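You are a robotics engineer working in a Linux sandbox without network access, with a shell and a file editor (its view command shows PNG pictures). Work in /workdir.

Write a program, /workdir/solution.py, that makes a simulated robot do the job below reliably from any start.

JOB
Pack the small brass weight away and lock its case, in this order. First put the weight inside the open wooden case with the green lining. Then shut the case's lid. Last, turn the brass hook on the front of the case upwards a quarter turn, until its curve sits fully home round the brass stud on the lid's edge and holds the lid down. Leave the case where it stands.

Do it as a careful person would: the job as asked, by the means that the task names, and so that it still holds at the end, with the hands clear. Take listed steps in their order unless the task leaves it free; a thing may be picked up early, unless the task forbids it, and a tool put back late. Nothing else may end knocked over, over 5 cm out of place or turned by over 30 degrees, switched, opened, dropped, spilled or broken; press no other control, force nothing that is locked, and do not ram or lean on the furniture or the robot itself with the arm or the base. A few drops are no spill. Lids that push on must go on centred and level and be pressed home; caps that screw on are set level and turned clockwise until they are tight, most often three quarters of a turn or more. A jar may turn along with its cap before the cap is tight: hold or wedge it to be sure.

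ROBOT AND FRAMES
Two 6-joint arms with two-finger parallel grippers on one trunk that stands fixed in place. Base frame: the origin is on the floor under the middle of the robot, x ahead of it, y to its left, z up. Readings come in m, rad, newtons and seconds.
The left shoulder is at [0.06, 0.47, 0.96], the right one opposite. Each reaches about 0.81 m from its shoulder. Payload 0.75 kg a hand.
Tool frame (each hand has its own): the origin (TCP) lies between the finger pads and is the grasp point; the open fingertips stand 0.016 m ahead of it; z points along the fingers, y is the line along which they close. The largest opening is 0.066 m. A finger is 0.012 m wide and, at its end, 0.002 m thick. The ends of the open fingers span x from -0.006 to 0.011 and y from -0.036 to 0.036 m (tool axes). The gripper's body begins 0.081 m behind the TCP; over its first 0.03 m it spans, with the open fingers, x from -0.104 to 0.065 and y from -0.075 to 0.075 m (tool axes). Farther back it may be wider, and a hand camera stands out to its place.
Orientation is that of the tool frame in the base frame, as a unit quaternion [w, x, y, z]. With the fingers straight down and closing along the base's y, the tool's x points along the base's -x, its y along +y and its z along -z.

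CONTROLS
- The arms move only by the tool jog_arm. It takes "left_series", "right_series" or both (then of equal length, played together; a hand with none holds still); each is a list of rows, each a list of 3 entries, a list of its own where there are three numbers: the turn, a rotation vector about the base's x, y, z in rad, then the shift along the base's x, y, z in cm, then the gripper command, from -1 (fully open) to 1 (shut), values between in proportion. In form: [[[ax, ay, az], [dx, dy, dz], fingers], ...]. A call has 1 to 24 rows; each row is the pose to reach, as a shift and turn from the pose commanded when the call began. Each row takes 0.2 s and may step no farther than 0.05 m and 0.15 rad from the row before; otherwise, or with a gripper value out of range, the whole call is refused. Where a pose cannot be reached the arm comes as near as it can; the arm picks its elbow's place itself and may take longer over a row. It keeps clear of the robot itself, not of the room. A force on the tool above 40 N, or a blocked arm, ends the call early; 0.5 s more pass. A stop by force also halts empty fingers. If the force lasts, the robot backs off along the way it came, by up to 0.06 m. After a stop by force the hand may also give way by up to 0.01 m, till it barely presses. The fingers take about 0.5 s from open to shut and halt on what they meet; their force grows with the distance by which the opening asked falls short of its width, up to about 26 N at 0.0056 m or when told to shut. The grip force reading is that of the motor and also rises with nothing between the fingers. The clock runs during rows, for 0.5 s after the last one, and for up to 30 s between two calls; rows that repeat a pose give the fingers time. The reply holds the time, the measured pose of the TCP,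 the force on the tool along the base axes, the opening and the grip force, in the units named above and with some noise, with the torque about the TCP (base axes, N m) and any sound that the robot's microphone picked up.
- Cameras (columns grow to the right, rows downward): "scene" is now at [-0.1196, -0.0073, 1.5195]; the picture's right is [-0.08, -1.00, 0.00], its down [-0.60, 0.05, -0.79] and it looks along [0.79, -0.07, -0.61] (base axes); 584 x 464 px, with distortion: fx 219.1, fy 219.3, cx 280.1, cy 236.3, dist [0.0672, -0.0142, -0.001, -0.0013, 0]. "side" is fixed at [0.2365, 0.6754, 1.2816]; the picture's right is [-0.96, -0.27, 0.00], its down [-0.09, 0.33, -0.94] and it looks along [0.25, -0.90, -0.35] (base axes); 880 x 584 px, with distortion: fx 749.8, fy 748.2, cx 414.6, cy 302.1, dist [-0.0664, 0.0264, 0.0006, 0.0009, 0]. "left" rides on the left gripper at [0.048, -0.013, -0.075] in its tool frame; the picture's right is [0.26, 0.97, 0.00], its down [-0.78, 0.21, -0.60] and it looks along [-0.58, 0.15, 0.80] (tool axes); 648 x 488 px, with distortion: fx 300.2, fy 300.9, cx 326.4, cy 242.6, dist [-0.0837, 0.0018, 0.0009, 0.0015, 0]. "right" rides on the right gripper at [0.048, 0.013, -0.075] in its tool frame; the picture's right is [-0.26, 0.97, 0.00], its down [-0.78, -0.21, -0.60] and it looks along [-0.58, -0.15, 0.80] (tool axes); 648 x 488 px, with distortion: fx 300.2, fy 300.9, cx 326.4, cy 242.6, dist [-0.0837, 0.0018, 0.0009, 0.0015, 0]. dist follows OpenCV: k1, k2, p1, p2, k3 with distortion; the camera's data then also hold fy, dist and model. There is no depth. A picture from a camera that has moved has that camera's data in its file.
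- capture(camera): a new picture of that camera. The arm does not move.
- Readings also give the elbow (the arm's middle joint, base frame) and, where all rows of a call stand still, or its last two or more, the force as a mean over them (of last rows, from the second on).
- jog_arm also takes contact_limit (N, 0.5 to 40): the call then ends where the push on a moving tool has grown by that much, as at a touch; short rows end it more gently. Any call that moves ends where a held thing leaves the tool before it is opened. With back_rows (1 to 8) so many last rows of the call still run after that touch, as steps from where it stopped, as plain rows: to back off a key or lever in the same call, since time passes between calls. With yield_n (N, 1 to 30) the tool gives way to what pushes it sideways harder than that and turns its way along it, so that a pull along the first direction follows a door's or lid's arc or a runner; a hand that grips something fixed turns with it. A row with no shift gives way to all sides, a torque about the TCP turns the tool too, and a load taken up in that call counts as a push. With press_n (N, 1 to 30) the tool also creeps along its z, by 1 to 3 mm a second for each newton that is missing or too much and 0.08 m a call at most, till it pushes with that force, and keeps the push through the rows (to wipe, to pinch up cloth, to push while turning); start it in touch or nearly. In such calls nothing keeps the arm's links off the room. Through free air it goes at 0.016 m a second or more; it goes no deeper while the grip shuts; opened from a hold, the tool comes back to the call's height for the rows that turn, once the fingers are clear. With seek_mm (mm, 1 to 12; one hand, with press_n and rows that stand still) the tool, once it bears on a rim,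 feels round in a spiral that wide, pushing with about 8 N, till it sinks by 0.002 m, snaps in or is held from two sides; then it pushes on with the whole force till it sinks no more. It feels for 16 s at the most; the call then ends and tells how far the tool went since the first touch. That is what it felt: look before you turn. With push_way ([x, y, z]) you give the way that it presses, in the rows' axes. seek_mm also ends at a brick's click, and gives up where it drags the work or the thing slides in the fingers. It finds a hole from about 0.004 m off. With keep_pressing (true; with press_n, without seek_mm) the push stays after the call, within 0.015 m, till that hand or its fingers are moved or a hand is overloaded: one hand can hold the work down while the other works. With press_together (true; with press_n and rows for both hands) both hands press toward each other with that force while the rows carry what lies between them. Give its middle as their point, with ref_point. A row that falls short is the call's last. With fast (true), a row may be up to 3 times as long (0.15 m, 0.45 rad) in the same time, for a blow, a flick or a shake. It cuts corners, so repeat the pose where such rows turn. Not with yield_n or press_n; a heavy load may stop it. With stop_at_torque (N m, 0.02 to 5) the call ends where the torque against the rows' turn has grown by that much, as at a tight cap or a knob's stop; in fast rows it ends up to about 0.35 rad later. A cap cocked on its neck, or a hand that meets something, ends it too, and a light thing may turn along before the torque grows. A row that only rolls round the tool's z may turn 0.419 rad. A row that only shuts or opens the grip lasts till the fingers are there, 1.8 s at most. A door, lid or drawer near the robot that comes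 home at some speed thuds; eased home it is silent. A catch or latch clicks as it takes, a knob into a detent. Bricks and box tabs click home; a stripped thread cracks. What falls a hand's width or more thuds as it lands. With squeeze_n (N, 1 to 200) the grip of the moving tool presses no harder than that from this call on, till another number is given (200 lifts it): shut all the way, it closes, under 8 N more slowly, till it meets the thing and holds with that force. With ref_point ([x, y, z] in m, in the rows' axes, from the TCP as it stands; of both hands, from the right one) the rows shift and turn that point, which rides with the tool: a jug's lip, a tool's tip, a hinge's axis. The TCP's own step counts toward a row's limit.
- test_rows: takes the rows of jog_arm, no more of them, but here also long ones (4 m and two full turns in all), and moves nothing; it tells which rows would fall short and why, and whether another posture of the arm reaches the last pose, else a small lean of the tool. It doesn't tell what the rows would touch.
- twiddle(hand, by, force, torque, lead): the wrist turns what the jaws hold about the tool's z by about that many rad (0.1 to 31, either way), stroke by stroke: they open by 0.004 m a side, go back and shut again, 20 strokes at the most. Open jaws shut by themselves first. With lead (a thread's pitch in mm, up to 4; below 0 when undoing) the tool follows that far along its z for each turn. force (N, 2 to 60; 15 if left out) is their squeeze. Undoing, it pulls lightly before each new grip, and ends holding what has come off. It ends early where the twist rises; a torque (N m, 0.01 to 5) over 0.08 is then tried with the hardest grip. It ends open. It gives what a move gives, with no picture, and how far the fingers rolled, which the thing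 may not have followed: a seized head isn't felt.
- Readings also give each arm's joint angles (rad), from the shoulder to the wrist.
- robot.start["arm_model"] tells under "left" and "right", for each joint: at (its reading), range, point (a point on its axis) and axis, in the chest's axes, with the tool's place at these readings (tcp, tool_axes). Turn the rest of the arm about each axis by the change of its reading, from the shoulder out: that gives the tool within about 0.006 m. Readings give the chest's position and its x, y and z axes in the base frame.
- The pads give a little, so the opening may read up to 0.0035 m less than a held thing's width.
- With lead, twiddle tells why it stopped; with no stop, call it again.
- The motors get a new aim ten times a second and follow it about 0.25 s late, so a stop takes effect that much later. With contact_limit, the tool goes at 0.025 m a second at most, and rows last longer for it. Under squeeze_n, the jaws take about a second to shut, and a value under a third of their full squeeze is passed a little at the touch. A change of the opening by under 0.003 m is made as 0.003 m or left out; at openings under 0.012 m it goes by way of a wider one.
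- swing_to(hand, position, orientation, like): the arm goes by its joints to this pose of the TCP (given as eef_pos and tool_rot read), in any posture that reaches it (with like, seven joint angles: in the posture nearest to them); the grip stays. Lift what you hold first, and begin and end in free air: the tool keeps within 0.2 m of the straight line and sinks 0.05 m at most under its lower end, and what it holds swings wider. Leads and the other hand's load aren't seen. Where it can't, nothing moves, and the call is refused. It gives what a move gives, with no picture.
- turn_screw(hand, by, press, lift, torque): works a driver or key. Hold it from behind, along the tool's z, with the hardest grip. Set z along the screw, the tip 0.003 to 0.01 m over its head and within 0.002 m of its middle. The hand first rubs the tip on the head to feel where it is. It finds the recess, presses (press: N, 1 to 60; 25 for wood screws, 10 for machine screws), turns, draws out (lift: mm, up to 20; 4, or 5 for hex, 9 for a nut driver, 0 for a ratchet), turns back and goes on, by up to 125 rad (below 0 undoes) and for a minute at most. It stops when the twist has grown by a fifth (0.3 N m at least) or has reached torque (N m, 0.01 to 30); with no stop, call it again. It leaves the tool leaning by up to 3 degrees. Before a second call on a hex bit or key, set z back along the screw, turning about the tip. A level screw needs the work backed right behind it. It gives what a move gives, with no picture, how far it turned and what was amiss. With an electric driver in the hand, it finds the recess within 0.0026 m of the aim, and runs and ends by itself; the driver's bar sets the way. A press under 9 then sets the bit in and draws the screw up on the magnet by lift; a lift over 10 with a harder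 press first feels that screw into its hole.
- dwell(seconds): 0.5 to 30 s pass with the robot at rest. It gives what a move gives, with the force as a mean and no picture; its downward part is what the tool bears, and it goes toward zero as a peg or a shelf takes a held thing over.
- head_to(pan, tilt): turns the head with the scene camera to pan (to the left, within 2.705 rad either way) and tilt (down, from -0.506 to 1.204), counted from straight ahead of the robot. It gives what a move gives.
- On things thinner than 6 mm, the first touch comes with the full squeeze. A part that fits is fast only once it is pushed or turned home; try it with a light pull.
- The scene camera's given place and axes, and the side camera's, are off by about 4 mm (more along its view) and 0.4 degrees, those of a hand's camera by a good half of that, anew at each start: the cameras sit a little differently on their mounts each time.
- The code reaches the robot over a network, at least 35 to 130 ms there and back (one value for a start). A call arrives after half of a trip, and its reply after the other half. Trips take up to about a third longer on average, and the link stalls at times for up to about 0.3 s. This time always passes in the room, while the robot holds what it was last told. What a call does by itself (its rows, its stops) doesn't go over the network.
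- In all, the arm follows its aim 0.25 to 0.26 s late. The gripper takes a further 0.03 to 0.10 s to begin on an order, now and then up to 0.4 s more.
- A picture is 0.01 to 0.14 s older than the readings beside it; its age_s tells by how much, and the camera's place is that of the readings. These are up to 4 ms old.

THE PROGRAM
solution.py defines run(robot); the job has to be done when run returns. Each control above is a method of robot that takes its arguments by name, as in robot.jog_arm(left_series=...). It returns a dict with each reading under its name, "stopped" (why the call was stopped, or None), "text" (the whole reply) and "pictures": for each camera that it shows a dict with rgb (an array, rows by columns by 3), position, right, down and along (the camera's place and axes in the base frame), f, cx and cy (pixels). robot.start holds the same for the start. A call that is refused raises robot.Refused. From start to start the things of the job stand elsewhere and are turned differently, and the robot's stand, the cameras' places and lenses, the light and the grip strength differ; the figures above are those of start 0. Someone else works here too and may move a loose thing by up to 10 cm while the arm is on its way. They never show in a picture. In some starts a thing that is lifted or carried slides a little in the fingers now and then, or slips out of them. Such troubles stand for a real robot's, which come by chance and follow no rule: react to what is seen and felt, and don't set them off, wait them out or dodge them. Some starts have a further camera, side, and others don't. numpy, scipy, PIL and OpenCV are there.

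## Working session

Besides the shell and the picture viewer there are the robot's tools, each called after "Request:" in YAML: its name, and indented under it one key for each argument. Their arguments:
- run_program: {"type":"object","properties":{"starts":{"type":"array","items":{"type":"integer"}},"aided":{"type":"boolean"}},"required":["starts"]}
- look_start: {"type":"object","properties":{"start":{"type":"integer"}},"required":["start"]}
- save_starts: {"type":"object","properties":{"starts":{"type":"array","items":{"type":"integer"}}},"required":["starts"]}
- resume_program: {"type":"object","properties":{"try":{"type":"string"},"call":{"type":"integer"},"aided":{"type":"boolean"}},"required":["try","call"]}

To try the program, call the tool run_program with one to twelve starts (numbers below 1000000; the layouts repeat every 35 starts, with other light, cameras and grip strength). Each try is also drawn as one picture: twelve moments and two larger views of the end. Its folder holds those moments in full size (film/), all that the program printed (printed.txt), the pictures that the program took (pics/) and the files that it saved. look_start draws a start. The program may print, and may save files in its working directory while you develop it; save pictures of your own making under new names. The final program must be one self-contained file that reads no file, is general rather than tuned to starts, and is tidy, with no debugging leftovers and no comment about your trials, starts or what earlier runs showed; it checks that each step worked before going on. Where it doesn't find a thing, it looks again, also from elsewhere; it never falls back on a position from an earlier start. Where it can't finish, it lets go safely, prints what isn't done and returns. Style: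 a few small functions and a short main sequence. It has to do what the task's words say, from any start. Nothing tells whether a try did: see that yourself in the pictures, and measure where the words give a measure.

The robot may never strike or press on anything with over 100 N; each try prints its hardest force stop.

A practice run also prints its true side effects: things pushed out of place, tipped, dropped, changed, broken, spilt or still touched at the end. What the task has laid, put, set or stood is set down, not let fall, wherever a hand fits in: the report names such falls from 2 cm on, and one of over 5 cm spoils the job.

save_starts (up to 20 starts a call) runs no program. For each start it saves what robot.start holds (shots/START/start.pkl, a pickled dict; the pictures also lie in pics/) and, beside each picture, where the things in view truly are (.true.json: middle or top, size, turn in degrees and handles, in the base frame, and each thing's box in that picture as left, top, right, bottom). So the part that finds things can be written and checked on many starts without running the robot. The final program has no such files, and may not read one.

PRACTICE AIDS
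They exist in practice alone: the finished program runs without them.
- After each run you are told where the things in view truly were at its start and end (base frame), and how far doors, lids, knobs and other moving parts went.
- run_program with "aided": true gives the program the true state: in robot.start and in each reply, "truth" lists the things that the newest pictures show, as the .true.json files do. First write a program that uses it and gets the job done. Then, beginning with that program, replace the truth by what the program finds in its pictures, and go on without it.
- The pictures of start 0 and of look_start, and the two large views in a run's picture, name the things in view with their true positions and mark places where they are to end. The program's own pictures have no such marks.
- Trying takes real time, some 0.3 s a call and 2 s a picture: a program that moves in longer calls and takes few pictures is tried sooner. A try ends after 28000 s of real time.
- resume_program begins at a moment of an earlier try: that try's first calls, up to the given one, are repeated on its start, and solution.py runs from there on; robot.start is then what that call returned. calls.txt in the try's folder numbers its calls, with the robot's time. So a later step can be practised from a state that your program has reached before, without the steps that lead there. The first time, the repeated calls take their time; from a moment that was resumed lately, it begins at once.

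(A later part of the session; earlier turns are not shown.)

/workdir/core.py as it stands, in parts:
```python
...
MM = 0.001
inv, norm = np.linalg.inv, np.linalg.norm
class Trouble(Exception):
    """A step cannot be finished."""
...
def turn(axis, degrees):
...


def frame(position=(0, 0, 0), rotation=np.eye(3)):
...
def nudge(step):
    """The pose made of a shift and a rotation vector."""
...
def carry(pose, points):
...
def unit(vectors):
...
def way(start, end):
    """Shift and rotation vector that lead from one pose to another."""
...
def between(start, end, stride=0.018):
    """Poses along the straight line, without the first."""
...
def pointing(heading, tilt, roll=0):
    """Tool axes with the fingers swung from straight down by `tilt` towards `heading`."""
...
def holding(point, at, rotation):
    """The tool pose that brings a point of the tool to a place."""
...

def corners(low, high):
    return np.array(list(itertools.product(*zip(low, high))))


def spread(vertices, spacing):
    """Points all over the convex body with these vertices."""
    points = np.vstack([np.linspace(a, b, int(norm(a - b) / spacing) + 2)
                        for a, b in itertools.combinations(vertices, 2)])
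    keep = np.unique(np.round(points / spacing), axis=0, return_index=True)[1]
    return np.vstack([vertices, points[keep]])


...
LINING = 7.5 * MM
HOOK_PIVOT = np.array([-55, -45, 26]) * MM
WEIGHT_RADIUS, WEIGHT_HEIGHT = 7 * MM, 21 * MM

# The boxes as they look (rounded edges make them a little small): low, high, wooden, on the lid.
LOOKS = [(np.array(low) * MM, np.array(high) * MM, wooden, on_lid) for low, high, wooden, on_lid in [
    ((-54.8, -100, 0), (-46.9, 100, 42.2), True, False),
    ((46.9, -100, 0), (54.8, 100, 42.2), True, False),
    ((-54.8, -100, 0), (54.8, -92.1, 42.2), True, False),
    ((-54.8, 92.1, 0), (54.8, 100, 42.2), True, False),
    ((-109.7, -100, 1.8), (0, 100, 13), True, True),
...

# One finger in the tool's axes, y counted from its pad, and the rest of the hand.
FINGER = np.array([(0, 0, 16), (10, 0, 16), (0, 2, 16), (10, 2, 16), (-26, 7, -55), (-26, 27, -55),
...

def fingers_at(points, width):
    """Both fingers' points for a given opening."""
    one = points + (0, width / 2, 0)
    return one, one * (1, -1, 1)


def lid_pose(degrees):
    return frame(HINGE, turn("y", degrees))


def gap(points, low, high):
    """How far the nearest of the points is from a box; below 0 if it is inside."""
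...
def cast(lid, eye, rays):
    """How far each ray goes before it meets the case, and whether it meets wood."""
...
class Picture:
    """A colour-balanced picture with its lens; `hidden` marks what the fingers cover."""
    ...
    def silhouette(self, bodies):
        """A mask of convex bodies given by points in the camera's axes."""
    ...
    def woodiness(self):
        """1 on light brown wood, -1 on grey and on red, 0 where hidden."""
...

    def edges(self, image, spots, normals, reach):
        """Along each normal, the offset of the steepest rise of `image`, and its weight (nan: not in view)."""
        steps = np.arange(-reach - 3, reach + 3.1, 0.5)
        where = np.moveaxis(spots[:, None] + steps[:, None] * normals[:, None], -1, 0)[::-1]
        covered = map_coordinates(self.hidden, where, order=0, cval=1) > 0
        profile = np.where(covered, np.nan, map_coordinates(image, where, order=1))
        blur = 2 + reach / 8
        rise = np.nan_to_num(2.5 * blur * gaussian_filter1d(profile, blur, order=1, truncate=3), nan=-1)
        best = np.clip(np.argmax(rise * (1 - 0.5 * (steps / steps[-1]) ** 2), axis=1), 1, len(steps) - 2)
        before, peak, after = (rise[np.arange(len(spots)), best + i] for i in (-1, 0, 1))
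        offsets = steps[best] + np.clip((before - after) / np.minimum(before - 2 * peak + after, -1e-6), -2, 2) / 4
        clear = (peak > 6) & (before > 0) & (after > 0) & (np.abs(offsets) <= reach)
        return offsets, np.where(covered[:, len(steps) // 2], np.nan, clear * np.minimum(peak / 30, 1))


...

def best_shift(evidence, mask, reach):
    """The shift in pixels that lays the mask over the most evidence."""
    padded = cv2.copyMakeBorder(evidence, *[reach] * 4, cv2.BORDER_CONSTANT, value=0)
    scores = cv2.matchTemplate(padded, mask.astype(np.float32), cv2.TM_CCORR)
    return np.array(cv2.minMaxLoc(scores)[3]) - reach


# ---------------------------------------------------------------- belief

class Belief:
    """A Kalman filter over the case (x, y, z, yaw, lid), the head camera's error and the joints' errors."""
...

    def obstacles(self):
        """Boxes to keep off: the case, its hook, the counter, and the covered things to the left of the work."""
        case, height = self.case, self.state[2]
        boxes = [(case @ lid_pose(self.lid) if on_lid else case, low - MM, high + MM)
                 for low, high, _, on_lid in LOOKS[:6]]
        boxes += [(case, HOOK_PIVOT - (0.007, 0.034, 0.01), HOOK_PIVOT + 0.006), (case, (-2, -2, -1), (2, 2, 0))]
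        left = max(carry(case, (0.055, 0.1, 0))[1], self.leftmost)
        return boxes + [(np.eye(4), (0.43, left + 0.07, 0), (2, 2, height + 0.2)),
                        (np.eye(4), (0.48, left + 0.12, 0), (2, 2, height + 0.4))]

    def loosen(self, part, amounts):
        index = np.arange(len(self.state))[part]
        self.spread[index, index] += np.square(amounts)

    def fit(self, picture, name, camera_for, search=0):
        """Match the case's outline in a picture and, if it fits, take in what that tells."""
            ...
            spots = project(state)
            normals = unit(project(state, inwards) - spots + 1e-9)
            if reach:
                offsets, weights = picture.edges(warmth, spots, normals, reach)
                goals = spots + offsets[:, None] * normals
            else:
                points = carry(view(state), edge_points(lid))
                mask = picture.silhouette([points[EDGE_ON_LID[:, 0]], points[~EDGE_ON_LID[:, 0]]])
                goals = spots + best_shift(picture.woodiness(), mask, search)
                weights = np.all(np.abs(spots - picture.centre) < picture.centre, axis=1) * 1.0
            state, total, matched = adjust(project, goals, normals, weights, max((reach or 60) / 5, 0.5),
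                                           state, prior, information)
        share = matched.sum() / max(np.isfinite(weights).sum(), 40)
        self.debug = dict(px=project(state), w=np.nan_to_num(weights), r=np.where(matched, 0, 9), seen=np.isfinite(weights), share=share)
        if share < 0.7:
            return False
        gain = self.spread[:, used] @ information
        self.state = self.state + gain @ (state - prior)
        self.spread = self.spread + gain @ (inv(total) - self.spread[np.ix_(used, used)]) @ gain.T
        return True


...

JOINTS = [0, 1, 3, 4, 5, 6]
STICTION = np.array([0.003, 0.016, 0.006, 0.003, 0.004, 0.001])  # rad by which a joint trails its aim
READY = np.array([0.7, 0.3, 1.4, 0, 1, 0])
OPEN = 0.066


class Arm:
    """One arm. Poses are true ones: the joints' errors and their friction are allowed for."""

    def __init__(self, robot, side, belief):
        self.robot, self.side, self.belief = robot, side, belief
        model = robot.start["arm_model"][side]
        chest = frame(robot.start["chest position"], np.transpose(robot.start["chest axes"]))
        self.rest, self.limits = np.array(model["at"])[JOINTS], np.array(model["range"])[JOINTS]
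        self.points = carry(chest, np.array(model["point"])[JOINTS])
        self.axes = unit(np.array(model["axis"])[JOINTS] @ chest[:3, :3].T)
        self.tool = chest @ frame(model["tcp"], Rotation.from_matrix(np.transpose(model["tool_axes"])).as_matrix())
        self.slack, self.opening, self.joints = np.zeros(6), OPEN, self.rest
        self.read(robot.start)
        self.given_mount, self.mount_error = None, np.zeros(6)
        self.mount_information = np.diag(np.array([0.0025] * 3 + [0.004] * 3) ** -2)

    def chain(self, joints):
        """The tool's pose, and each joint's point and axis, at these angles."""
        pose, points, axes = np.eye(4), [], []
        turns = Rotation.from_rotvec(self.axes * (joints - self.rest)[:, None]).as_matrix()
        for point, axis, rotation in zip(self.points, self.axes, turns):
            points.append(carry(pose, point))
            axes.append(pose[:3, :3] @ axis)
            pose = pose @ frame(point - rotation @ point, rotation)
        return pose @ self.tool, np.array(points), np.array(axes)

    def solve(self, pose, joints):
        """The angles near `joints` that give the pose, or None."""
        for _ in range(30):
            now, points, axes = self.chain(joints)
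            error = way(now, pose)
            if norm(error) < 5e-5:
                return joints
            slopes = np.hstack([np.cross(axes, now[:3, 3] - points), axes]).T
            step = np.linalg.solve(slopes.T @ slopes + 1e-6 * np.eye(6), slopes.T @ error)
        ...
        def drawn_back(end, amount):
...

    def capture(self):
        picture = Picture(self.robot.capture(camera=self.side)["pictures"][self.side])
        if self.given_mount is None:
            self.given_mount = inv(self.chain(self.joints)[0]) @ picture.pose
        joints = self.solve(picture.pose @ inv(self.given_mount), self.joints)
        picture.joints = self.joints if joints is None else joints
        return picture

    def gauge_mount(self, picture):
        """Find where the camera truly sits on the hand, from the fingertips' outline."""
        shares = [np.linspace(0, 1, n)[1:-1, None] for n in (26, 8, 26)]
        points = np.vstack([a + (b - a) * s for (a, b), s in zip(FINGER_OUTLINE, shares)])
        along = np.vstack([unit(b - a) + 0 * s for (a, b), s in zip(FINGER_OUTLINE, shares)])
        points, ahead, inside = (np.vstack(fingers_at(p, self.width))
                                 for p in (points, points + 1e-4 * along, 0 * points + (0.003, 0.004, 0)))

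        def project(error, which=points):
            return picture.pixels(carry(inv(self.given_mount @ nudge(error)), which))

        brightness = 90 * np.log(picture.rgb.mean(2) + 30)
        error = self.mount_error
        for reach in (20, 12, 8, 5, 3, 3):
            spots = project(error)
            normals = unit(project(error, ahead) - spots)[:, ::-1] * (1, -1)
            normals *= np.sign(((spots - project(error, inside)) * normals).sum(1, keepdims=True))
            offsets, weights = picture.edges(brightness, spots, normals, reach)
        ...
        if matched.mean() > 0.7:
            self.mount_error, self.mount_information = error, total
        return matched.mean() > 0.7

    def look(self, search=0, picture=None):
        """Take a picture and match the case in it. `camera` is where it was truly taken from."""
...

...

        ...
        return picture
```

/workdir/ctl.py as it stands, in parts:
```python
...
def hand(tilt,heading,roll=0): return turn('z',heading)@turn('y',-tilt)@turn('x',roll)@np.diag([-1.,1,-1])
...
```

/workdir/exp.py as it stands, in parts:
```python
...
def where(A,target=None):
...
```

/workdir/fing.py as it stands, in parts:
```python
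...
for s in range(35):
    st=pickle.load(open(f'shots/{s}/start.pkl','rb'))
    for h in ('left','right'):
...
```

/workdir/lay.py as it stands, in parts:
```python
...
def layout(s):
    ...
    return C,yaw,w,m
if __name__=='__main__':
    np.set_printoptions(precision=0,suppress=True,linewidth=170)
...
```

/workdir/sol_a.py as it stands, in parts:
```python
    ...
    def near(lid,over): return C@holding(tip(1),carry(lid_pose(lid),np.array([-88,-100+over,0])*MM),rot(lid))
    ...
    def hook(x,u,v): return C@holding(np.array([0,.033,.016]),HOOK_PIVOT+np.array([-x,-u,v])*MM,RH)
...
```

```bash
cd /workdir
python3 - <<'EOF'
s=open('core.py').read()
a=s.index('# One finger in the tool'); b=s.index('def fingers_at')
s=s[:a]+'''# Brass fittings on the case (hook, hinges) and on the lid (tab and stud), generously.
FITTINGS = np.array([[(-64, -81, 14), (-55, -37, 62)], [(49, -100, 40), (61, 100, 50)]]) * MM
LID_FITTINGS = np.array([(-120, -50, 0), (-108, 14, 14)]) * MM

# The weight about the middle of its body, and the hook about its pivot as it lies open.
WEIGHT = [drum(7, -7, 6), drum(2, 6, 10), drum(4, 10, 13.5)]
HOOK = [drum(6, 0, 7.5) @ turn("y", 90), corners((-6, -33.5, -10), (0, 4, -4)) * MM,
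        corners((-6, -33.5, -4), (0, -25.5, 6)) * MM]
STUD = corners((-8, -3, 20), (0, 3, 25)) * MM

# One finger in the tool's axes, y counted from its pad, and the rest of the hand.
FINGER = np.array([(0, 0, 16), (10, 0, 16), (0, 2, 16), (10, 2, 16), (-26, 7, -55), (-26, 27, -55),
                   (-19, 27, -37), (28, 6, -37), (28, 27, -37), (30, 7, -47), (30, 27, -47),
                   (-20, 7, -70), (-20, 27, -70), (20, 7, -70), (20, 27, -70)]) * MM
FINGER_POINTS = spread(FINGER, 6 * MM)
FINGER_OUTLINE = np.array([[(-15, 4, -25), (0, 0, 16)], [(0, 0, 16), (9.7, 0, 16)],
                           [(9.7, 2, 16), (17, 17.4, -20)]]) * MM
FINGER_BOXES = np.array([[(-11, 0, -15), (16, 15, 16)], [(-26, 3, -70), (30, 27, -15)]]) * MM
HAND_BOXES = np.array([[(-21, -75, -97), (21, 75, -69)], [(20, -25, -92), (62, 25, -68)],
                       [(-104, -22, -132), (-55, 22, -87)], [(-55, -25, -200), (30, 25, -97)]]) * MM
HAND_POINTS = np.vstack([spread(corners(*box), 12 * MM) for box in HAND_BOXES])


'''+s[b:]
s=s.replace("WEIGHT_RADIUS, WEIGHT_HEIGHT = 7 * MM, 21 * MM\n","WEIGHT_RADIUS = 7 * MM\n")
s=s.replace('''def spread(vertices''','''def drum(radius, low, high):
    """The rims of an upright cylinder given in millimetres."""
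    return np.array([turn("z", a) @ (radius, 0, z) for a in range(0, 360, 20) for z in (low, high)]) * MM


def spread(vertices''')
s=s.replace('''def lid_pose(''','''def hand_boxes(pose, width):
    """A hand as obstacles."""
    fingers = [np.sort(box, axis=0) for part in FINGER_BOXES for box in fingers_at(part, width)]
    return [(pose, *box) for box in [*fingers, *HAND_BOXES]]


def lid_pose(''')
s=s.replace('''    def edges(self''','''    def brassiness(self):
        """1 on brass, -1 on wood and on grey, 0 where hidden."""
        r, g, b = np.moveaxis(self.rgb, -1, 0)
        warm, yellow = (r - b) / (r + g + b + 20) - 0.1, (g - b) / np.maximum(r - b, 1) - 0.6
        return np.where(self.hidden, 0, np.clip(np.minimum(warm, yellow) / 0.04, -1, 1)).astype(np.float32)

    def edges(self''')
s=s.replace('''def best_shift(evidence, mask, reach):
    """The shift in pixels that lays the mask over the most evidence."""
    padded = cv2.copyMakeBorder(evidence, *[reach] * 4, cv2.BORDER_CONSTANT, value=0)
    scores = cv2.matchTemplate(padded, mask.astype(np.float32), cv2.TM_CCORR)
    return np.array(cv2.minMaxLoc(scores)[3]) - reach
''','''def best_shift(evidence, mask, reach):
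    """The shift in pixels that lays the mask over the most evidence, and the mean evidence there."""
    x, y, width, height = cv2.boundingRect(mask)
    if not width:
        return np.zeros(2), -1
    window = np.pad(evidence, reach)[y:y + height + 2 * reach, x:x + width + 2 * reach]
    scores = cv2.matchTemplate(window, np.float32(mask[y:y + height, x:x + width]), cv2.TM_CCORR)
    _, score, _, place = cv2.minMaxLoc(scores)
    return np.array(place) - reach, score / mask.sum()
''')
s=s.replace("best_shift(picture.woodiness(), mask, search)","best_shift(picture.woodiness(), mask, search)[0]")
s=s.replace('''    def obstacles(self):''','''    def obstacles(self, lid=None):''')
s=s.replace('''        case, height = self.case, self.state[2]
        boxes = [(case @ lid_pose(self.lid) if on_lid else case, low - MM, high + MM)
                 for low, high, _, on_lid in LOOKS[:6]]
''','''        case, height = self.case, self.state[2]
        on_top = case @ lid_pose(self.lid if lid is None else lid)
        boxes = [(on_top if on_lid else case, low - MM, high + MM) for low, high, _, on_lid in LOOKS[:6]]
''')
s=s.replace("boxes += [(case, HOOK_PIVOT - (0.007, 0.034, 0.01), HOOK_PIVOT + 0.006), (case, (-2, -2, -1), (2, 2, 0))]","boxes += [(on_top, *LID_FITTINGS), (case, (-2, -2, -1), (2, 2, 0)),\n                  (case, HOOK_PIVOT - (0.007, 0.034, 0.01), HOOK_PIVOT + 0.006)]")
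s=s.replace('''        if share < 0.7:
            return False''','''        self.debug['jump'] = (state - prior) @ information @ (state - prior)
        if share < 0.7 or (state - prior) @ information @ (state - prior) > 60:
            return False''')
s=s.replace('''    def loosen(self, part''','''    def expect_lid(self, degrees):
        self.state[4], self.spread[4], self.spread[:, 4] = np.radians(degrees), 0, 0
        self.loosen([4], 0.05)

    def loosen(self, part''')
a=s.index('JOINTS = [0'); b=s.index('    def capture(self')
s=s[:a]+'''JOINTS = [0, 1, 3, 4, 5, 6]
STICTION = np.array([0.003, 0.018, 0.006, 0.003, 0.004, 0.001])  # rad by which a joint trails its aim
READY = np.array([0.7, 0.3, 1.4, 0, 1, 0])
OPEN = 0.066
FINGERTIPS = np.array([7.5, 0, 16]) * MM


class Arm:
    """One arm. Poses are true ones: the joints' errors and their friction are allowed for."""

    def __init__(self, robot, side, belief):
        self.robot, self.side, self.belief, self.other = robot, side, belief, None
        self.sign = 1 if side == "left" else -1
        model = robot.start["arm_model"][side]
        chest = frame(robot.start["chest position"], np.transpose(robot.start["chest axes"]))
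        self.rest, self.limits = np.array(model["at"])[JOINTS], np.array(model["range"])[JOINTS]
        self.points = carry(chest, np.array(model["point"])[JOINTS])
        self.axes = unit(np.array(model["axis"])[JOINTS] @ chest[:3, :3].T)
        self.tool = chest @ frame(model["tcp"], Rotation.from_matrix(np.transpose(model["tool_axes"])).as_matrix())
        self.slack, self.opening, self.joints = np.zeros(6), OPEN, self.rest
        self.read(robot.start)
        self.given_mount, self.mount_error, self.gauged = None, np.zeros(6), False
        self.mount_information = np.diag(np.array([0.0025] * 3 + [0.004] * 3) ** -2)

    @property
    def errors(self):
        return self.belief.state[Belief.PARTS[self.side]]

    @property
    def pose(self):
        return self.chain(self.joints + self.errors)[0]

    @property
    def mount(self):
        return self.given_mount @ nudge(self.mount_error)

    def bearing(self, point):
        """The heading from the shoulder to a point."""
        return np.degrees(np.arctan2(*(point - self.points[1])[1::-1]))

    def chain(self, joints):
        """The tool's pose, and each joint's point and axis, at these angles."""
        pose, points, axes = np.eye(4), [], []
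        turns = Rotation.from_rotvec(self.axes * (joints - self.rest)[:, None]).as_matrix()
        for point, axis, rotation in zip(self.points, self.axes, turns):
            points.append(carry(pose, point))
            axes.append(pose[:3, :3] @ axis)
            pose = pose @ frame(point - rotation @ point, rotation)
        return pose @ self.tool, np.array(points), np.array(axes)

    def solve(self, pose, joints):
        """The angles near `joints` that give the pose, or None."""
        for _ in range(30):
            now, points, axes = self.chain(joints)
            error = way(now, pose)
            if norm(error) < 5e-5:
                return joints
            slopes = np.hstack([np.cross(axes, now[:3, 3] - points), axes]).T
            step = np.linalg.solve(slopes.T @ slopes + 1e-6 * np.eye(6), slopes.T @ error)
            joints = joints + step / max(1, np.abs(step).max() / 0.5)
        return None

    def trim(self, pose, joints, tip):
        """Angles that bring the tip to its place without the shoulder, which is too sticky for small moves."""
        weights = np.repeat([1, 0.02], 3)
        for _ in range(4):
            now, points, axes = self.chain(joints)
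            slopes = (np.hstack([np.cross(axes, carry(now, tip) - points), axes]) * weights).T * (1, 0, 1, 1, 1, 1)
            joints = joints + np.linalg.lstsq(slopes, way(now @ frame(tip), pose @ frame(tip)) * weights, rcond=None)[0]
        return joints

    def posture(self, pose):
        """The angles that give the pose with the wrist bent its usual way, or None."""
        joints = self.solve(pose, READY)
        if joints is None:
            return None
        if np.sin(joints[4]) < 0:
            joints = joints * (1, 1, 1, 1, -1, 1) + np.pi * np.array([0, 0, 0, 1, 0, 1])
        return (joints + np.pi) % (2 * np.pi) - np.pi

    def risk(self, joints, width, obstacles):
        """About 1 at a touch, a stretched arm, a straight wrist or a joint's stop, and far less well away."""
        if joints is None:
            return np.inf
        pose, points, _ = self.chain(joints)
        parts = [(carry(pose, np.vstack(fingers_at(FINGER_POINTS, width))), 0, 0.003),
                 (carry(pose, HAND_POINTS), 0, 0.006), (np.linspace(points[2], points[4], 12), 0.035, 0.008)]
        gaps = [(gap(carry(inv(place), part), low, high) - girth) / scale
                for place, low, high in obstacles for part, girth, scale in parts]
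        margins = np.r_[joints - self.limits[:, 0], self.limits[:, 1] - joints, joints[4] - 0.15, joints[2] - 0.65]
        return np.exp(-np.clip(np.r_[gaps, margins / 0.1], -20, 20)).sum()

    def hazard(self, poses, width, lid=None, extra=()):
        """The greatest risk among these poses."""
        obstacles = [*self.belief.obstacles(lid), *extra]
        return max(self.risk(self.posture(pose), width, obstacles) for pose in poses)

    def route(self, pose):
        """The safest of a few ways to a pose, as joint angles: direct, or drawn back and up at the ends."""
        start, goal, routes = self.joints + self.errors, self.posture(pose), []
        for leave, arrive in itertools.product((0, 0.06, 0.14), repeat=2):
            stops = [start, self.posture(drawn_back(self.pose, leave)), self.posture(drawn_back(pose, arrive)), goal]
            if all(stop is not None for stop in stops):
                legs = [np.linspace(a, b, int(np.abs((b - a) * (2, 2, 2, 1, 1, 1)).max() / 0.1 + 1.99))[1:]
                        for a, b in zip(stops, stops[1:])]
                routes.append(np.vstack(legs + [goal]))
        if not routes:
            raise Trouble("a pose is out of reach")
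        obstacles = self.belief.obstacles() + hand_boxes(self.other.pose, self.other.width)
        return min(routes, key=lambda route: sum(self.risk(joints, self.width, obstacles) + 0.003 for joints in route))

    def read(self, reply):
        joints = np.array(reply[self.side + "_joint angles"])[JOINTS]
        pose = frame(reply[self.side + "_eef_pos"], self.chain(joints)[0][:3, :3])
        finer = self.solve(pose, joints)
        joints = joints if finer is None else finer
        moved = np.abs(joints - self.joints)
        self.belief.loosen(Belief.PARTS[self.side], np.minimum(0.2 * moved, 0.0015) + 0.003 * moved)
        self.joints, self.width = joints, reply[self.side + "_grip_width"]
        self.force = np.array(reply[self.side + "_wrist_force"])

    def send(self, aims):
        """Play joint aims as rows, and keep track of how far the aim leads the joints."""
        commanded = self.chain(self.joints + self.slack)[0]
        steps = [way(commanded, self.chain(aim)[0]) for aim in aims]
        rows = [[s[3:].tolist(), (100 * s[:3]).tolist(), 1 - 2 * self.opening / OPEN] for s in steps]
        reply = self.robot.jog_arm(**{self.side + "_series": rows})
        self.read(reply)
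        stopped = reply["stopped"] or ("out of reach" in reply["text"] and "out of reach")
        self.slack = np.clip(aims[-1] - self.joints, -STICTION, STICTION) * (not stopped)
        if stopped:
            raise Trouble(f"the {self.side} arm stopped short: {stopped}")

    def play(self, postures):
        """Pass through the postures, with each joint's aim leading it by its friction."""
        before, lead, aims = self.joints + self.errors, self.slack * (1, 0, 1, 1, 1, 1), []
        for joints in postures:
            lead = np.where(np.abs(joints - before) > 4e-4, STICTION * np.sign(joints - before), lead)
            start, aim = aims[-1] if aims else self.joints + self.slack, joints - self.errors + lead
            step = way(self.chain(start)[0], self.chain(aim)[0])
            aims += list(np.linspace(start, aim, int(max(norm(step[:3]) / 0.04, norm(step[3:]) / 0.12)) + 2)[1:])
            before = joints
        while aims:
            self.send(aims[:22] + aims[:22][-1:])
            aims = aims[22:]

    def follow(self, poses, tip=FINGERTIPS, shoulder_play=0.025):
        """Pass through the poses; the shoulder rests if they need less of it than `shoulder_play`."""
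        postures = [self.joints + self.errors]
        for pose in poses:
            postures.append(self.solve(pose, postures[-1]))
            if postures[-1] is None:
                raise Trouble("a pose is out of reach")
        if max(abs(joints[1] - postures[0][1]) for joints in postures) < shoulder_play:
            postures[1:] = [self.trim(pose, postures[0], tip) for pose in poses]
        self.play(postures[1:])

    def move(self, pose, within=0.002, tip=FINGERTIPS, stride=0.015):
        """Go straight to a pose and correct until the tip is that near."""
        for _ in range(5):
            if norm(carry(pose, tip) - carry(self.pose, tip)) < within:
                break
            self.follow(between(self.pose, pose, stride), tip)

    def travel(self, pose, within=0.01):
        self.play(self.route(pose))
        self.move(pose, within)

    def shove(self, shift):
        """Shift the aim, wherever the hand is held up: the soft joints turn that into a push."""
        aim = self.solve(frame(shift) @ self.chain(self.joints + self.slack)[0], self.joints)
        if aim is None:
            raise Trouble("a pose is out of reach")
        self.send(np.linspace(self.joints + self.slack, aim, 4)[1:])

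    def grip(self, opening):
        self.opening = opening
        self.send([self.joints + self.slack] * 3)

'''+s[b:]
s=s.replace('''def corners(low''','''def drawn_back(pose, amount):
    """The pose moved up and back along the fingers."""
    return frame((0, 0, 0.5 * amount)) @ pose @ frame((0, 0, -0.6 * amount))


def corners(low''')
s=s.replace('''            self.mount_error, self.mount_information = error, total
        return matched.mean() > 0.7
''','''            self.mount_error, self.mount_information, self.gauged = error, total, True
            self.belief.loosen(Belief.PARTS[self.side], 0.004)
''')
a=s.index('    def look(self')
s=s[:a]+'''    def look(self, search=0, gauge=False):
        """Take a picture and match the case in it. `camera` is where it was truly taken from."""
        picture = self.capture()
        if gauge:
            self.gauge_mount(picture)

        def camera_for(errors):
            return self.chain(picture.joints + errors)[0] @ self.mount

        across = inv(camera_for(self.errors)) @ self.other.pose
        hands = [carry(inv(self.mount), finger) for finger in fingers_at(FINGER_POINTS, self.width)]
        hands += [carry(across, part) for part in [*fingers_at(FINGER, self.other.width),
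                                                   *(corners(*box) for box in HAND_BOXES)]]
        picture.hidden = cv2.dilate(picture.silhouette(hands), np.ones((13, 13), np.uint8))
        picture.matched = self.belief.fit(picture, self.side, camera_for, search)
        picture.camera = camera_for(self.errors)
        return picture
'''
open('core.py','w').write(s)
EOF
cat > job.py <<'EOF'
from core import *


# ---------------------------------------------------------------- looking

# Poses in front of the case for the left hand (the right one mirrors them): place in mm, heading, tilt.
VIEWS = [((-240, 110, 240), -10, 0), ((-160, 60, 130), -15, 25), ((-100, 50, 90), -15, 40)]
SPARE_VIEWS = [((-120, 90, 90), -35, 35), ((-80, 30, 95), -10, 45)]
WIDER_VIEWS = [((-240, 230, 240), 0, 0), ((-300, 0, 240), -20, -10), ((-110, 20, 200), -10, 5)]


def rest_pose(arm):
    return frame((0.25, 0.3 * arm.sign, 1.1), pointing(-20 * arm.sign, 0))


def find_case(robot, belief, lids):
    """Match the case in the head camera's picture, turning the head until it is seen."""
    belief.loosen([0, 1, 3], 0.3)
    for head in (None, (0, 0.8), (0.35, 0.7), (-0.35, 0.7)):
        if head:
            robot.head_to(pan=head[0], tilt=head[1])
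        picture = Picture(robot.capture(camera="scene")["pictures"]["scene"])
        for lid in lids:
            belief.expect_lid(lid)
            if belief.fit(picture, "scene", lambda error: picture.pose @ nudge(error), search=200):
                return
    raise Trouble("the case is not to be seen")


def view(arm, place, heading, tilt, **options):
    """Look from a pose in front of the case, or from as near to it as is safe."""
    pose = arm.belief.case @ frame(np.multiply(place, (MM, arm.sign * MM, MM)), pointing(arm.sign * heading, tilt))
    inwards = unit((rest_pose(arm) - pose)[:3, 3] * (1, 1, 0))
    shift = min(np.arange(0, 0.16, 0.03), key=lambda s: arm.hazard([frame(s * inwards) @ pose], OPEN) + s)
    arm.travel(frame(shift * inwards) @ pose, 0.02)
    return arm.look(**options)


def study_case(arm):
    """Look at the case from far to near, which also shows the errors of the arm and of its camera."""
    pictures = []
    for place in VIEWS + SPARE_VIEWS:
        if place in VIEWS or not (arm.gauged and pictures[-1].matched):
            found = any(picture.matched for picture in pictures)
            pictures.append(view(arm, *place, search=0 if found else 80, gauge=place not in VIEWS[:2]))
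    if sum(picture.matched for picture in pictures) < 2:
        raise Trouble(f"the {arm.side} hand does not see the case where it should be")
    return pictures


def in_case(belief, point):
    return np.all(np.abs(carry(inv(belief.case), point)[:2]) < (0.047, 0.092))


def weight_place(picture, belief, pixel):
    """Where the weight's middle is if it shows at this pixel: on the lining, on the counter, or nowhere."""
    to_case = inv(belief.case) @ picture.camera
    eye, ray = to_case[:3, 3], to_case[:3, :3] @ picture.ray(pixel)
    for floor in (LINING, 0):
        point = eye + ray * (floor + WEIGHT_RADIUS - eye[2]) / min(ray[2], -1e-3)
        centre = carry(belief.case, point)
        free = cast(belief.lid, eye, [point - eye])[0] > 0.97
        if free and in_case(belief, centre) == (floor > 0) and norm(point) < 0.45 and point[0] < 0.3:
            return centre
    return None


def spot_weight(picture, belief):
    """The pose of the brass blob most like the weight, upright or lying, or None."""
    to_camera = inv(picture.camera)
    case, lid = to_camera @ belief.case, to_camera @ belief.case @ lid_pose(belief.lid)
    fittings = [carry(case, corners(*box)) for box in FITTINGS] + [carry(lid, corners(*LID_FITTINGS))]
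    evidence = picture.brassiness() * (1 - picture.silhouette(fittings))
    blobs = cv2.morphologyEx(np.uint8(evidence > 0), cv2.MORPH_OPEN, np.ones((2, 2)))
    _, _, sizes, pixels = cv2.connectedComponentsWithStats(cv2.morphologyEx(blobs, cv2.MORPH_CLOSE, np.ones((5, 5))))
    found = []
    for area, pixel in zip(sizes[1:, cv2.CC_STAT_AREA], pixels[1:]):
        centre = weight_place(picture, belief, pixel) if area > 25 else None
        if centre is None:
            continue
        radius = picture.focal[0] * WEIGHT_RADIUS / carry(to_camera, centre)[2]
        if not 1.2 < area / radius ** 2 < 9:
            continue
        for bonus, rotation in [(0.1, np.eye(3))] + [(0, turn("z", a) @ turn("y", 90)) for a in range(0, 360, 20)]:
            mask = picture.silhouette([carry(to_camera @ frame(centre, rotation), part) for part in WEIGHT])
            shift, score = best_shift(evidence, mask, int(radius) + 2)
            place = weight_place(picture, belief, pixel + shift)
            if place is not None and score > 0.3:
                found.append((score * mask.sum() / max(mask.sum(), area) + bonus, frame(place, rotation)))
    belief.scores = sorted(round(f[0], 2) for f in found)[-3:]
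    return max(found, key=lambda item: item[0])[1] if found else None


def find_weight(arms, pictures):
    """The weight's pose from the pictures at hand, or else from further ones."""
    belief = arms[0].belief
    for arm, place in [(None, None)] * len(pictures) + list(itertools.product(arms, WIDER_VIEWS)):
        if arm:
            withdraw(arm.other)
        weight = spot_weight(view(arm, *place) if arm else pictures.pop(0), belief)
        if weight is not None:
            belief.leftmost = max(belief.leftmost, weight[1, 3])
            return weight
    raise Trouble("the weight is not to be seen")


def hook_angle(picture, belief):
    """How far the hook is turned up, in degrees."""
    pivot = inv(picture.camera) @ belief.case @ frame(HOOK_PIVOT)
    evidence, angles = picture.brassiness(), np.arange(-4, 95, 2)
    masks = (picture.silhouette([carry(pivot, STUD)] + [carry(pivot, part @ turn("x", a)) for part in HOOK])
             for a in angles)
    scores = [best_shift(evidence, mask, 6)[1] for mask in masks]
    belief.scores = max(scores)
    if max(scores) < 0.2:
        raise Trouble("the hook is not to be seen")
    return angles[np.argmax(scores)]


def confirm_case(arm):
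    """A picture that shows the case where it is believed to be, give or take a nudge."""
    arm.belief.loosen([0, 1, 3], [0.001, 0.001, 0.01])
    picture = arm.look()
    if not picture.matched:
        raise Trouble("the case is not as expected")
    return picture


def withdraw(arm):
    if norm(way(arm.pose, rest_pose(arm))[:3]) > 0.04:
        arm.travel(rest_pose(arm), 0.03)


def safest(options, cost):
    """The cheapest of the options, provided that it is safe enough."""
    costs = [cost(*option) for option in options]
    if min(costs) > 6:
        raise Trouble("there is no safe way")
    print('cost', round(min(costs), 2))
    return options[np.argmin(costs)]


# ---------------------------------------------------------------- the weight

JAWS = 0.032
CARRY_HEIGHT = 0.068


def grasp_pose(centre, heading, tilt):
    return holding(FINGERTIPS, centre - (0, 0, 0.002), pointing(heading, tilt))


def carry_poses(belief, start, spot, heading, tilt):
    """Low poses that take the weight from `start` round the lid to above a spot of the lining, and down."""
    start = carry(inv(belief.case), start)
    corner = (min(start[0], spot[0]), start[1])
    places = [(*start[:2], CARRY_HEIGHT), (*corner, CARRY_HEIGHT), (*spot, CARRY_HEIGHT),
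              (*spot, LINING + WEIGHT_RADIUS)]
    return [grasp_pose(carry(belief.case, place), heading[i > 1], tilt) for i, place in enumerate(places)]


def plan_transfer(arms, weight):
    """The arm, the tilt, the headings at the weight and in the case, and the spot to set it on."""
    belief, centre, axis = arms[0].belief, weight[:3, 3], weight[:3, 2]
    plans = []
    for arm, tilt in itertools.product(arms, (20, 30, 40, 50)):
        def pick_cost(heading):
            pose = grasp_pose(centre, heading, tilt)
            poses = [pose, drawn_back(pose, 0.06), frame((0, 0, 0.06)) @ pose]
            return arm.hazard(poses, JAWS) + 3 * (axis @ pose[:3, 1]) ** 2 + abs(heading - arm.bearing(centre)) / 2000

        def place_cost(heading, spot):
            poses = carry_poses(belief, centre, spot, (first, heading), tilt)
            return arm.hazard(between(*poses[1:3], 0.06) + poses[3:], JAWS) + 2 * norm(spot) + abs(heading - first) / 2000

        first = min(arm.bearing(centre) + np.arange(-60, 61, 15), key=pick_cost)
        options = itertools.product(arm.bearing(belief.case[:3, 3]) + np.arange(-30, 46, 15) * arm.sign,
                                    itertools.product((-0.018, 0, 0.015), np.array([0, 0.03, 0.055]) * arm.sign))
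        if pick_cost(first) < 6:
            last, spot = min(options, key=lambda option: place_cost(*option))
            plans.append((pick_cost(first) + place_cost(last, spot) + abs(tilt - 30) / 200, arm, tilt, (first, last), spot))
    return safest(plans or [(np.inf,)], lambda cost, *_: cost)[1:]


def holds_weight(arm):
    return arm.opening == 0 and 0.008 < arm.width < 0.023


def pick_weight(arms, weight):
    """Close in on the weight, looking all the way, and grip it. Returns where it stood and the plan."""
    for _ in range(4):
        arm, tilt, headings, spot = plan_transfer(arms, weight)
        print('plan', arm.side, tilt, np.round(headings), spot)
        withdraw(arm.other)
        arm.grip(JAWS)
        arm.travel(drawn_back(grasp_pose(weight[:3, 3], headings[0], tilt), 0.07))
        for distance in (0.03, 0):
            planned, weight = weight, spot_weight(arm.look(), arm.belief)
            if weight is None:
                raise Trouble("the weight is gone from its place")
            print('weight', weight[:3, 3] * 1e3, weight[:3, 2], arm.belief.scores)
            if norm(way(planned, weight)[:3]) > 0.02:
                break
            arm.move(drawn_back(grasp_pose(weight[:3, 3], headings[0], tilt), distance), 0.0015, stride=0.008)
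        else:
            arm.grip(0)
            if not holds_weight(arm):
                raise Trouble("the fingers missed the weight")
            return arm, weight[:3, 3], spot, headings, tilt
    raise Trouble("the weight does not stay in its place")


def set_down(arm, pose):
    """Lower the weight until it stands, let go and rise."""
    arm.move(frame((0, 0, 0.008)) @ pose, 0.003, stride=0.01)
    arm.move(pose, stride=0.004)
    arm.shove((0, 0, -0.004))
    arm.grip(JAWS)
    arm.move(frame((0, 0, 0.06)) @ pose, 0.008, stride=0.01)


def pack_weight(arms):
    belief = arms[0].belief
    weight = find_weight(arms, study_case(arms[0]))
    if in_case(belief, weight[:3, 3]):
        return
    withdraw(arms[0])
    study_case(arms[1])
    arm, start, *plan = pick_weight(arms, weight)
    poses = carry_poses(belief, start, *plan)
    arm.move(poses[0], 0.004)
    arm.follow(between(*poses[:2]) + between(*poses[1:3]))
    confirm_case(arm)
    poses = carry_poses(belief, start, *plan)
    arm.move(poses[2], 0.004)
    if not holds_weight(arm):
        raise Trouble("the weight slipped")
    set_down(arm, poses[3])
    weight = spot_weight(arm.look(), belief)
    print('placed', None if weight is None else carry(inv(belief.case), weight[:3, 3]) * 1e3, belief.scores)
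    if weight is None or not in_case(belief, weight[:3, 3]):
        raise Trouble("the weight is not seen in the case")


# ---------------------------------------------------------------- the lid

def straddle(arm, start, end, lid, overlap=0.014):
    """The pose with the lid's side edge between the open fingers, the hand turning from `start` to `end`."""
    rotation = nudge(way(frame(rotation=start), frame(rotation=end)) * (100 - lid) / 89)[:3, :3] @ start
    under, over = np.array([(0.005, -arm.sign * OPEN / 2, 0.016), (0.005, arm.sign * OPEN / 2, 0.016)]) \
        @ rotation.T @ turn("y", lid)
    inner = max(arm.sign * under[1], arm.sign * over[1])
    place = (-0.087 - (under[0] + over[0]) / 2, arm.sign * (0.1 - overlap - inner), -0.011 - under[2])
    return arm.belief.case @ frame(carry(lid_pose(lid), place), rotation)


def plan_lid(arms):
    """The arm, and the hand's axes when the lid is open and when it is shut."""
    def cost(arm, start, end, lids=(100, 75, 50, 30, 11)):
        return sum(arm.hazard([straddle(arm, start, end, lid)], OPEN, lid) for lid in lids) / 2

    options = []
    for arm in arms:
        starts = [pointing(-arm.sign * heading, tilt, arm.sign * roll)
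                  for heading, tilt, roll in itertools.product((40, 50, 60, 70, 80), (45, 60, 75, 88), (0, -20))]
        ends = [pointing(-arm.sign * heading, tilt, arm.sign * 85)
                for heading, tilt in itertools.product((30, 45, 60, 75), (35, 45, 55))]
        starts.sort(key=lambda start: cost(arm, start, start, [100]))
        ends.sort(key=lambda end: cost(arm, end, end, [11]))
        options += itertools.product([arm], starts[:8], ends[:5])
    return safest(options, cost)


def shut_lid(arms):
    belief = arms[0].belief
    if belief.lid < 30:
        return
    arm, start, end = plan_lid(arms)
    print('lid', arm.side, start[:, 2], end[:, 2])
    withdraw(arm.other)
    arm.grip(OPEN)
    if not view(arm, *VIEWS[1]).matched:
        raise Trouble("the case is not as expected")
    lid = min(belief.lid, 100)
    arm.travel(frame(belief.case[:3, 0] * -0.01) @ straddle(arm, start, end, lid, -0.045), 0.005)
    arm.look()
    arm.move(straddle(arm, start, end, lid, -0.012), 0.003)
    arm.move(straddle(arm, start, end, lid), 0.003, stride=0.01)
    arm.follow([straddle(arm, start, end, angle) for angle in np.linspace(lid, 20, 20)[1:]])
    arm.move(straddle(arm, start, end, 11), stride=0.005)
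    arm.follow([straddle(arm, start, end, 11, overlap) for overlap in np.arange(0.012, -0.02, -0.002)])
    belief.expect_lid(0)
    arm.move(drawn_back(arm.pose, 0.04), 0.01)


# ---------------------------------------------------------------- the hook

SHOVEL = np.array([0, OPEN / 2, 0.016])  # the corner of the lower finger's pad that lifts the hook
SWEEP = [(26, -16), (27, -6), (27, 4), (24, 12), (18, 17), (11, 18), (6, 18)]  # mm right of and above the pivot
HOLDING_JAWS = 0.05


def shovel_pose(belief, heading, out, right, up):
    """The hand on its side, with the lower fingertip that many millimetres from the hook's pivot."""
    out += 10 * np.sin(np.radians(max(heading, 0)))
    return belief.case @ holding(SHOVEL, HOOK_PIVOT + np.array([-out, -right, up]) * MM, pointing(heading, 62, -90))


def press_pose(belief, spot, heading, tilt, above=0.0):
    return belief.case @ holding(FINGERTIPS, np.array([*spot, 0.059 + above]), pointing(heading, tilt))


def plan_hook(arms):
    """The arm that turns the hook and its heading, and how the other one bears on the lid."""
    belief = arms[0].belief
    plans = []
    for arm in arms:
        def sweep(heading):
            return [shovel_pose(belief, heading, 4, *place) for place in SWEEP[::3]]

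        def sweep_cost(heading):
            return arm.hazard(sweep(heading), OPEN) + (heading / 40) ** 2

        def press_cost(spot, turned, tilt):
            tips = np.abs(spot) + HOLDING_JAWS / 2 * np.abs(turn("z", turned)[:2, 1])
            if np.any(tips > (0.046, 0.09)):
                return np.inf
            leverage = max(0.17 / (0.1 - spot[1]), 0.11 / (0.065 - spot[0]))
            poses = [press_pose(belief, spot, turned, tilt, above) for above in (0.008, 0.05)]
            return arm.other.hazard(poses, HOLDING_JAWS, extra=boxes) + 0.15 * leverage + tilt / 1000

        heading = min((-20, -10, 0, 10, 18), key=sweep_cost)
        if sweep_cost(heading) < 6:
            boxes = [box for pose in sweep(heading)[::2] for box in hand_boxes(pose, OPEN)]
            options = itertools.product(itertools.product((-0.025, -0.005, 0.015), np.arange(-0.06, 0.07, 0.03)),
                                        np.arange(20, 81, 15) * arm.sign, (30, 45, 58))
            press = min(options, key=lambda option: press_cost(*option))
            plans.append((sweep_cost(heading) + press_cost(*press), arm, heading, press))
    return safest(plans or [(np.inf,)], lambda cost, *_: cost)[1:]


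def bear_down(arm, press):
    """Press the lid home and keep the case from tipping or sliding."""
    arm.grip(HOLDING_JAWS)
    arm.travel(press_pose(arm.belief, *press, above=0.05))
    arm.move(press_pose(arm.belief, *press, above=0.004), 0.003, stride=0.008)
    for _ in range(9):
        if arm.force[2] > 24 or norm(arm.force) > 32:
            break
        arm.shove((0, 0, -0.008))
    print('press', arm.force, carry(inv(arm.belief.case) @ arm.pose, FINGERTIPS) * 1e3)


def sweep_hook(arm, heading):
    """Slide the fingertip under the hook's bar and take it round until it is home."""
    belief = arm.belief
    arm.move(shovel_pose(belief, heading, 14, *SWEEP[0]), tip=SHOVEL)
    confirm_case(arm)
    arm.move(shovel_pose(belief, heading, 9, *SWEEP[0]), 0.0015, SHOVEL)
    arm.move(shovel_pose(belief, heading, -1.5, *SWEEP[0]), 0.0015, SHOVEL, 0.004)
    for place in SWEEP[1:]:
        pose = shovel_pose(belief, heading, -1.5, *place)
        arm.follow(between(arm.pose, pose, 0.004), SHOVEL, shoulder_play=0.1)
        print('sweep', place, (carry(inv(belief.case) @ arm.pose, SHOVEL) - HOOK_PIVOT) * 1e3 * (-1, -1, 1), arm.force)
    arm.move(shovel_pose(belief, heading, 15, 16, 18), 0.005, SHOVEL, 0.008)


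def turn_hook(arms):
    belief = arms[0].belief
    arm, heading, press = plan_hook(arms)
    print('hook', arm.side, heading, press)
    withdraw(arm.other)
    arm.grip(OPEN)
    arm.travel(shovel_pose(belief, heading, 45, 20, 5))
    confirm_case(arm)
    bear_down(arm.other, press)
    for _ in range(3):
        angle = hook_angle(confirm_case(arm), belief)
        print('angle', angle, belief.scores, belief.lid)
        if angle >= 88:
            break
        sweep_hook(arm, heading)
        arm.move(shovel_pose(belief, heading, 35, 15, 5), 0.005)
    arm.other.move(press_pose(belief, *press, above=0.05), 0.01)
    withdraw(arm.other)
    angle = hook_angle(confirm_case(arm), belief)
    print('angle', angle, belief.scores, belief.lid)
    withdraw(arm)


def run(robot):
    belief = Belief((0.5, 0, 0.85))
    arms = [Arm(robot, side, belief) for side in ("left", "right")]
    arms[0].other, arms[1].other = arms[::-1]
    for arm in arms:
        arm.move(rest_pose(arm), 0.03, stride=0.03)
    find_case(robot, belief, [100])
    pack_weight(arms)
    shut_lid(arms)
    turn_hook(arms)
EOF
cat > t3.py <<'EOF'
from job import *
from lay import layout
import pickle,time,sys
from multiprocessing import Pool
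np.set_printoptions(precision=2,suppress=True,linewidth=170)
import job,io,contextlib
class R: pass
def one(s):
    r=R(); r.start=pickle.load(open(f'shots/{s}/start.pkl','rb')); C,yaw,w,m=layout(s)
    B=Belief(C[:3,3]); B.state[3]=np.radians(yaw); arms=[Arm(r,h,B) for h in ('left','right')]; arms[0].other,arms[1].other=arms[::-1]
    B.leftmost=w[1]; out=io.StringIO(); t=time.time()
    with contextlib.redirect_stdout(out):
        try:
            a,tilt,h,spot=plan_transfer(arms,frame(w+[0,0,.007])); print(a.side[0],tilt,np.round(h),np.array(spot)*1e3,'|')
            a,st,en=plan_lid(arms); f=lambda z:(round(np.degrees(np.arctan2(z[1],z[0]))),round(np.degrees(np.arccos(-z[2])))); print(a.side[0],f(st[:,2]),round(st[2,1],1),f(en[:,2]),'el',round(a.posture(straddle(a,st,en,100))[2],2),'|')
            B.expect_lid(0); a,h,p=plan_hook(arms); print(a.side[0],h,np.array(p[0])*1e3,p[1],p[2],'el',round(a.posture(shovel_pose(B,h,0,10,18))[2],2),round(a.other.posture(press_pose(B,*p))[2],2))
        except Trouble as e: print(e)
    return f'{s} '+out.getvalue().replace('\n',' ').replace('cost ','')+f' {time.time()-t:.0f}s'
if __name__=='__main__':
    for l in Pool().map(one,range(35)): print(l)
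EOF
nproc; OMP_NUM_THREADS=1 python3 t3.py
```

```text
2
0 1.29 l 30 [22.  4.] [ 0. 30.] | 0.33 r (60, 88) 0.0 (30, 35) el 1.14 | 2.0 r 10 [-5. 30.] -50 30 el 1.33 1.13  9s
1 5.29 l 20 [7. 8.] [ 0. 55.] | 0.37 l (-50, 45) 0.0 (-30, 35) el 1.11 | 1.93 r 10 [-5.  0.] -80 30 el 1.03 1.0  7s
2 1.32 l 30 [20. -2.] [15. 30.] | 0.28 l (-60, 45) 0.0 (-30, 55) el 1.19 | 1.91 r 10 [-5.  0.] -80 45 el 1.81 1.23  9s
3 there is no safe way  5s
4 1.2 l 30 [ -2. -10.] [ 0. 30.] | 0.35 r (70, 75) 0.0 (30, 35) el 1.07 | 2.16 r 10 [-25.  30.] -50 30 el 1.12 1.04  11s
5 1.19 r 30 [28. 16.] [ 0. -0.] | 0.3 r (60, 75) 0.0 (30, 35) el 1.47 | 1.96 r 10 [-5.  0.] -65 45 el 1.94 1.26  11s
6 2.37 l 30 [ 25. -43.] [15. 30.] | 0.31 r (50, 88) 0.0 (30, 35) el 1.22 | 1.94 r 10 [-5.  0.] -65 45 el 1.61 1.03  9s
7 1.04 l 30 [28. -7.] [0. 0.] | 0.44 r (70, 75) 0.3 (30, 55) el 0.94 | 2.26 r 18 [-5.  0.] -65 45 el 0.9 1.2  9s
8 1.47 r 40 [57.  9.] [15. -0.] | 0.3 r (60, 88) 0.0 (30, 35) el 1.61 | 2.13 r 10 [-5. 30.] -65 45 el 2.15 0.92  10s
9 1.1 r 30 [39. -4.] [ 0. -0.] | 0.32 r (70, 45) 0.0 (30, 35) el 1.47 | 2.11 r 10 [-5. 30.] -50 45 el 1.93 1.01  11s
10 1.16 r 30 [35.  2.] [  0. -30.] | 0.29 r (60, 88) 0.0 (30, 35) el 1.2 | there is no safe way  12s
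11 1.08 r 30 [29.  2.] [ 0. -0.] | 0.31 r (70, 60) 0.0 (30, 35) el 1.39 | 1.97 r 10 [-5. 30.] -65 30 el 1.85 1.12  11s
12 2.47 l 30 [19. -5.] [15. 30.] | 0.28 l (-50, 45) 0.0 (-30, 55) el 1.21 | 1.9 r 10 [-5.  0.] -80 45 el 1.97 1.23  10s
13 0.99 l 30 [14. -4.] [0. 0.] | 0.63 r (60, 88) 0.3 (75, 55) el 0.9 | 5.22 r 18 [-5.  0.] -80 30 el 0.59 1.11  9s
14 2.23 l 30 [26.  4.] [ 0. 30.] | 0.33 r (60, 88) 0.0 (30, 35) el 1.14 | 1.95 r 10 [-5.  0.] -65 45 el 1.33 1.26  9s
15 3.86 l 30 [-16. -25.] [ 0. 30.] | 0.95 r (40, 88) 0.3 (30, 45) el 0.81 | 2.24 r 10 [-5. 30.] -35 45 el 1.44 1.12  9s
16 1.68 l 40 [ 6. -3.] [15. 30.] | 0.31 r (70, 45) 0.0 (30, 35) el 1.2 | 1.91 r 10 [-5.  0.] -65 45 el 1.65 1.28  9s
17 1.12 l 30 [17.  4.] [ 0. 30.] | 0.33 r (60, 88) 0.0 (30, 35) el 1.14 | 2.0 r 10 [-5. 30.] -50 30 el 1.33 1.12  10s
18 2.52 l 40 [ 21. -21.] [15. 30.] | 0.31 r (70, 60) 0.0 (30, 35) el 1.51 | 1.94 r 10 [-5.  0.] -65 45 el 1.93 0.99  11s
19 5.32 l 20 [ 33. -14.] [0. 0.] | 0.24 r (70, 45) 0.0 (30, 55) el 1.17 | 1.91 r 10 [-5.  0.] -80 30 el 1.0 1.42  7s
20 1.35 r 30 [52. -4.] [  0. -30.] | 0.3 r (70, 75) 0.0 (30, 35) el 1.26 | 2.68 r 10 [-5. 30.] -20 58 el 1.61 1.26  12s
21 1.57 l 40 [2. 4.] [15. 30.] | 0.35 r (50, 88) 0.0 (30, 35) el 1.0 | 2.06 r 10 [-5. 30.] -50 30 el 1.5 0.98  10s
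22 1.11 l 30 [22. -6.] [ 0. 30.] | 0.55 r (50, 88) 0.3 (75, 55) el 0.96 | 2.15 r 10 [-5. 30.] -50 30 el 0.93 1.01  10s
23 4.58 l 30 [33. -1.] [0. 0.] | 0.29 r (60, 75) 0.0 (30, 35) el 1.23 | 1.85 r 10 [-5.  0.] -80 30 el 1.7 1.35  8s
24 1.17 l 30 [26. -7.] [0. 0.] | 0.49 r (60, 88) 0.3 (30, 45) el 0.92 | 1.94 r 10 [-5.  0.] -80 30 el 1.02 1.0  9s
25 1.62 r 40 [60. -2.] [15. -0.] | 0.31 r (70, 60) 0.0 (30, 35) el 1.39 | 2.06 r 10 [-5. 30.] -50 45 el 1.65 1.14  11s
26 1.13 r 30 [39. -1.] [  0. -30.] | 0.29 r (70, 75) 0.0 (30, 35) el 1.25 | 2.07 r 10 [-25.  30.] -50 30 el 1.74 1.05  11s
27 1.17 r 30 [57.  4.] [  0. -30.] | 0.29 r (60, 75) 0.0 (30, 35) el 1.26 | 3.41 r 10 [-25.  60.] -20 58 el 1.72 0.92  11s
28 1.34 l 30 [15. -7.] [ 0. 30.] | 0.31 r (70, 45) 0.0 (30, 35) el 1.44 | 1.9 r 10 [-5.  0.] -65 45 el 1.83 1.2  10s
29 1.11 l 30 [-14.   4.] [ 0. 30.] | 0.33 r (60, 88) 0.0 (30, 35) el 1.14 | 2.0 r 10 [-5. 30.] -50 30 el 1.33 1.12  10s
30 1.48 l 30 [ 4. -9.] [15. 30.] | 0.24 l (-80, 45) 0.0 (-30, 55) el 1.33 | 1.91 r 10 [-5.  0.] -80 30 el 2.13 0.99  8s
31 1.02 l 30 [ 13. -17.] [0. 0.] | 1.56 r (60, 88) 0.0 (75, 55) el 0.64 | there is no safe way  8s
32 0.97 l 30 [ 2. -9.] [0. 0.] | 0.36 r (80, 75) 0.0 (30, 45) el 1.05 | 2.0 r 10 [-5.  0.] -80 30 el 0.92 1.12  10s
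33 1.98 r 40 [53. 10.] [ 15. -30.] | 0.3 r (60, 75) 0.0 (30, 35) el 1.14 | 2.63 r 10 [-5. 30.] -20 58 el 1.59 1.1  12s
34 1.19 r 30 [48. -8.] [  0. -30.] | 0.3 r (70, 75) 0.0 (30, 35) el 1.36 | 5.24 r 10 [-25.  30.] -20 45 el 1.61 0.74  12s
```

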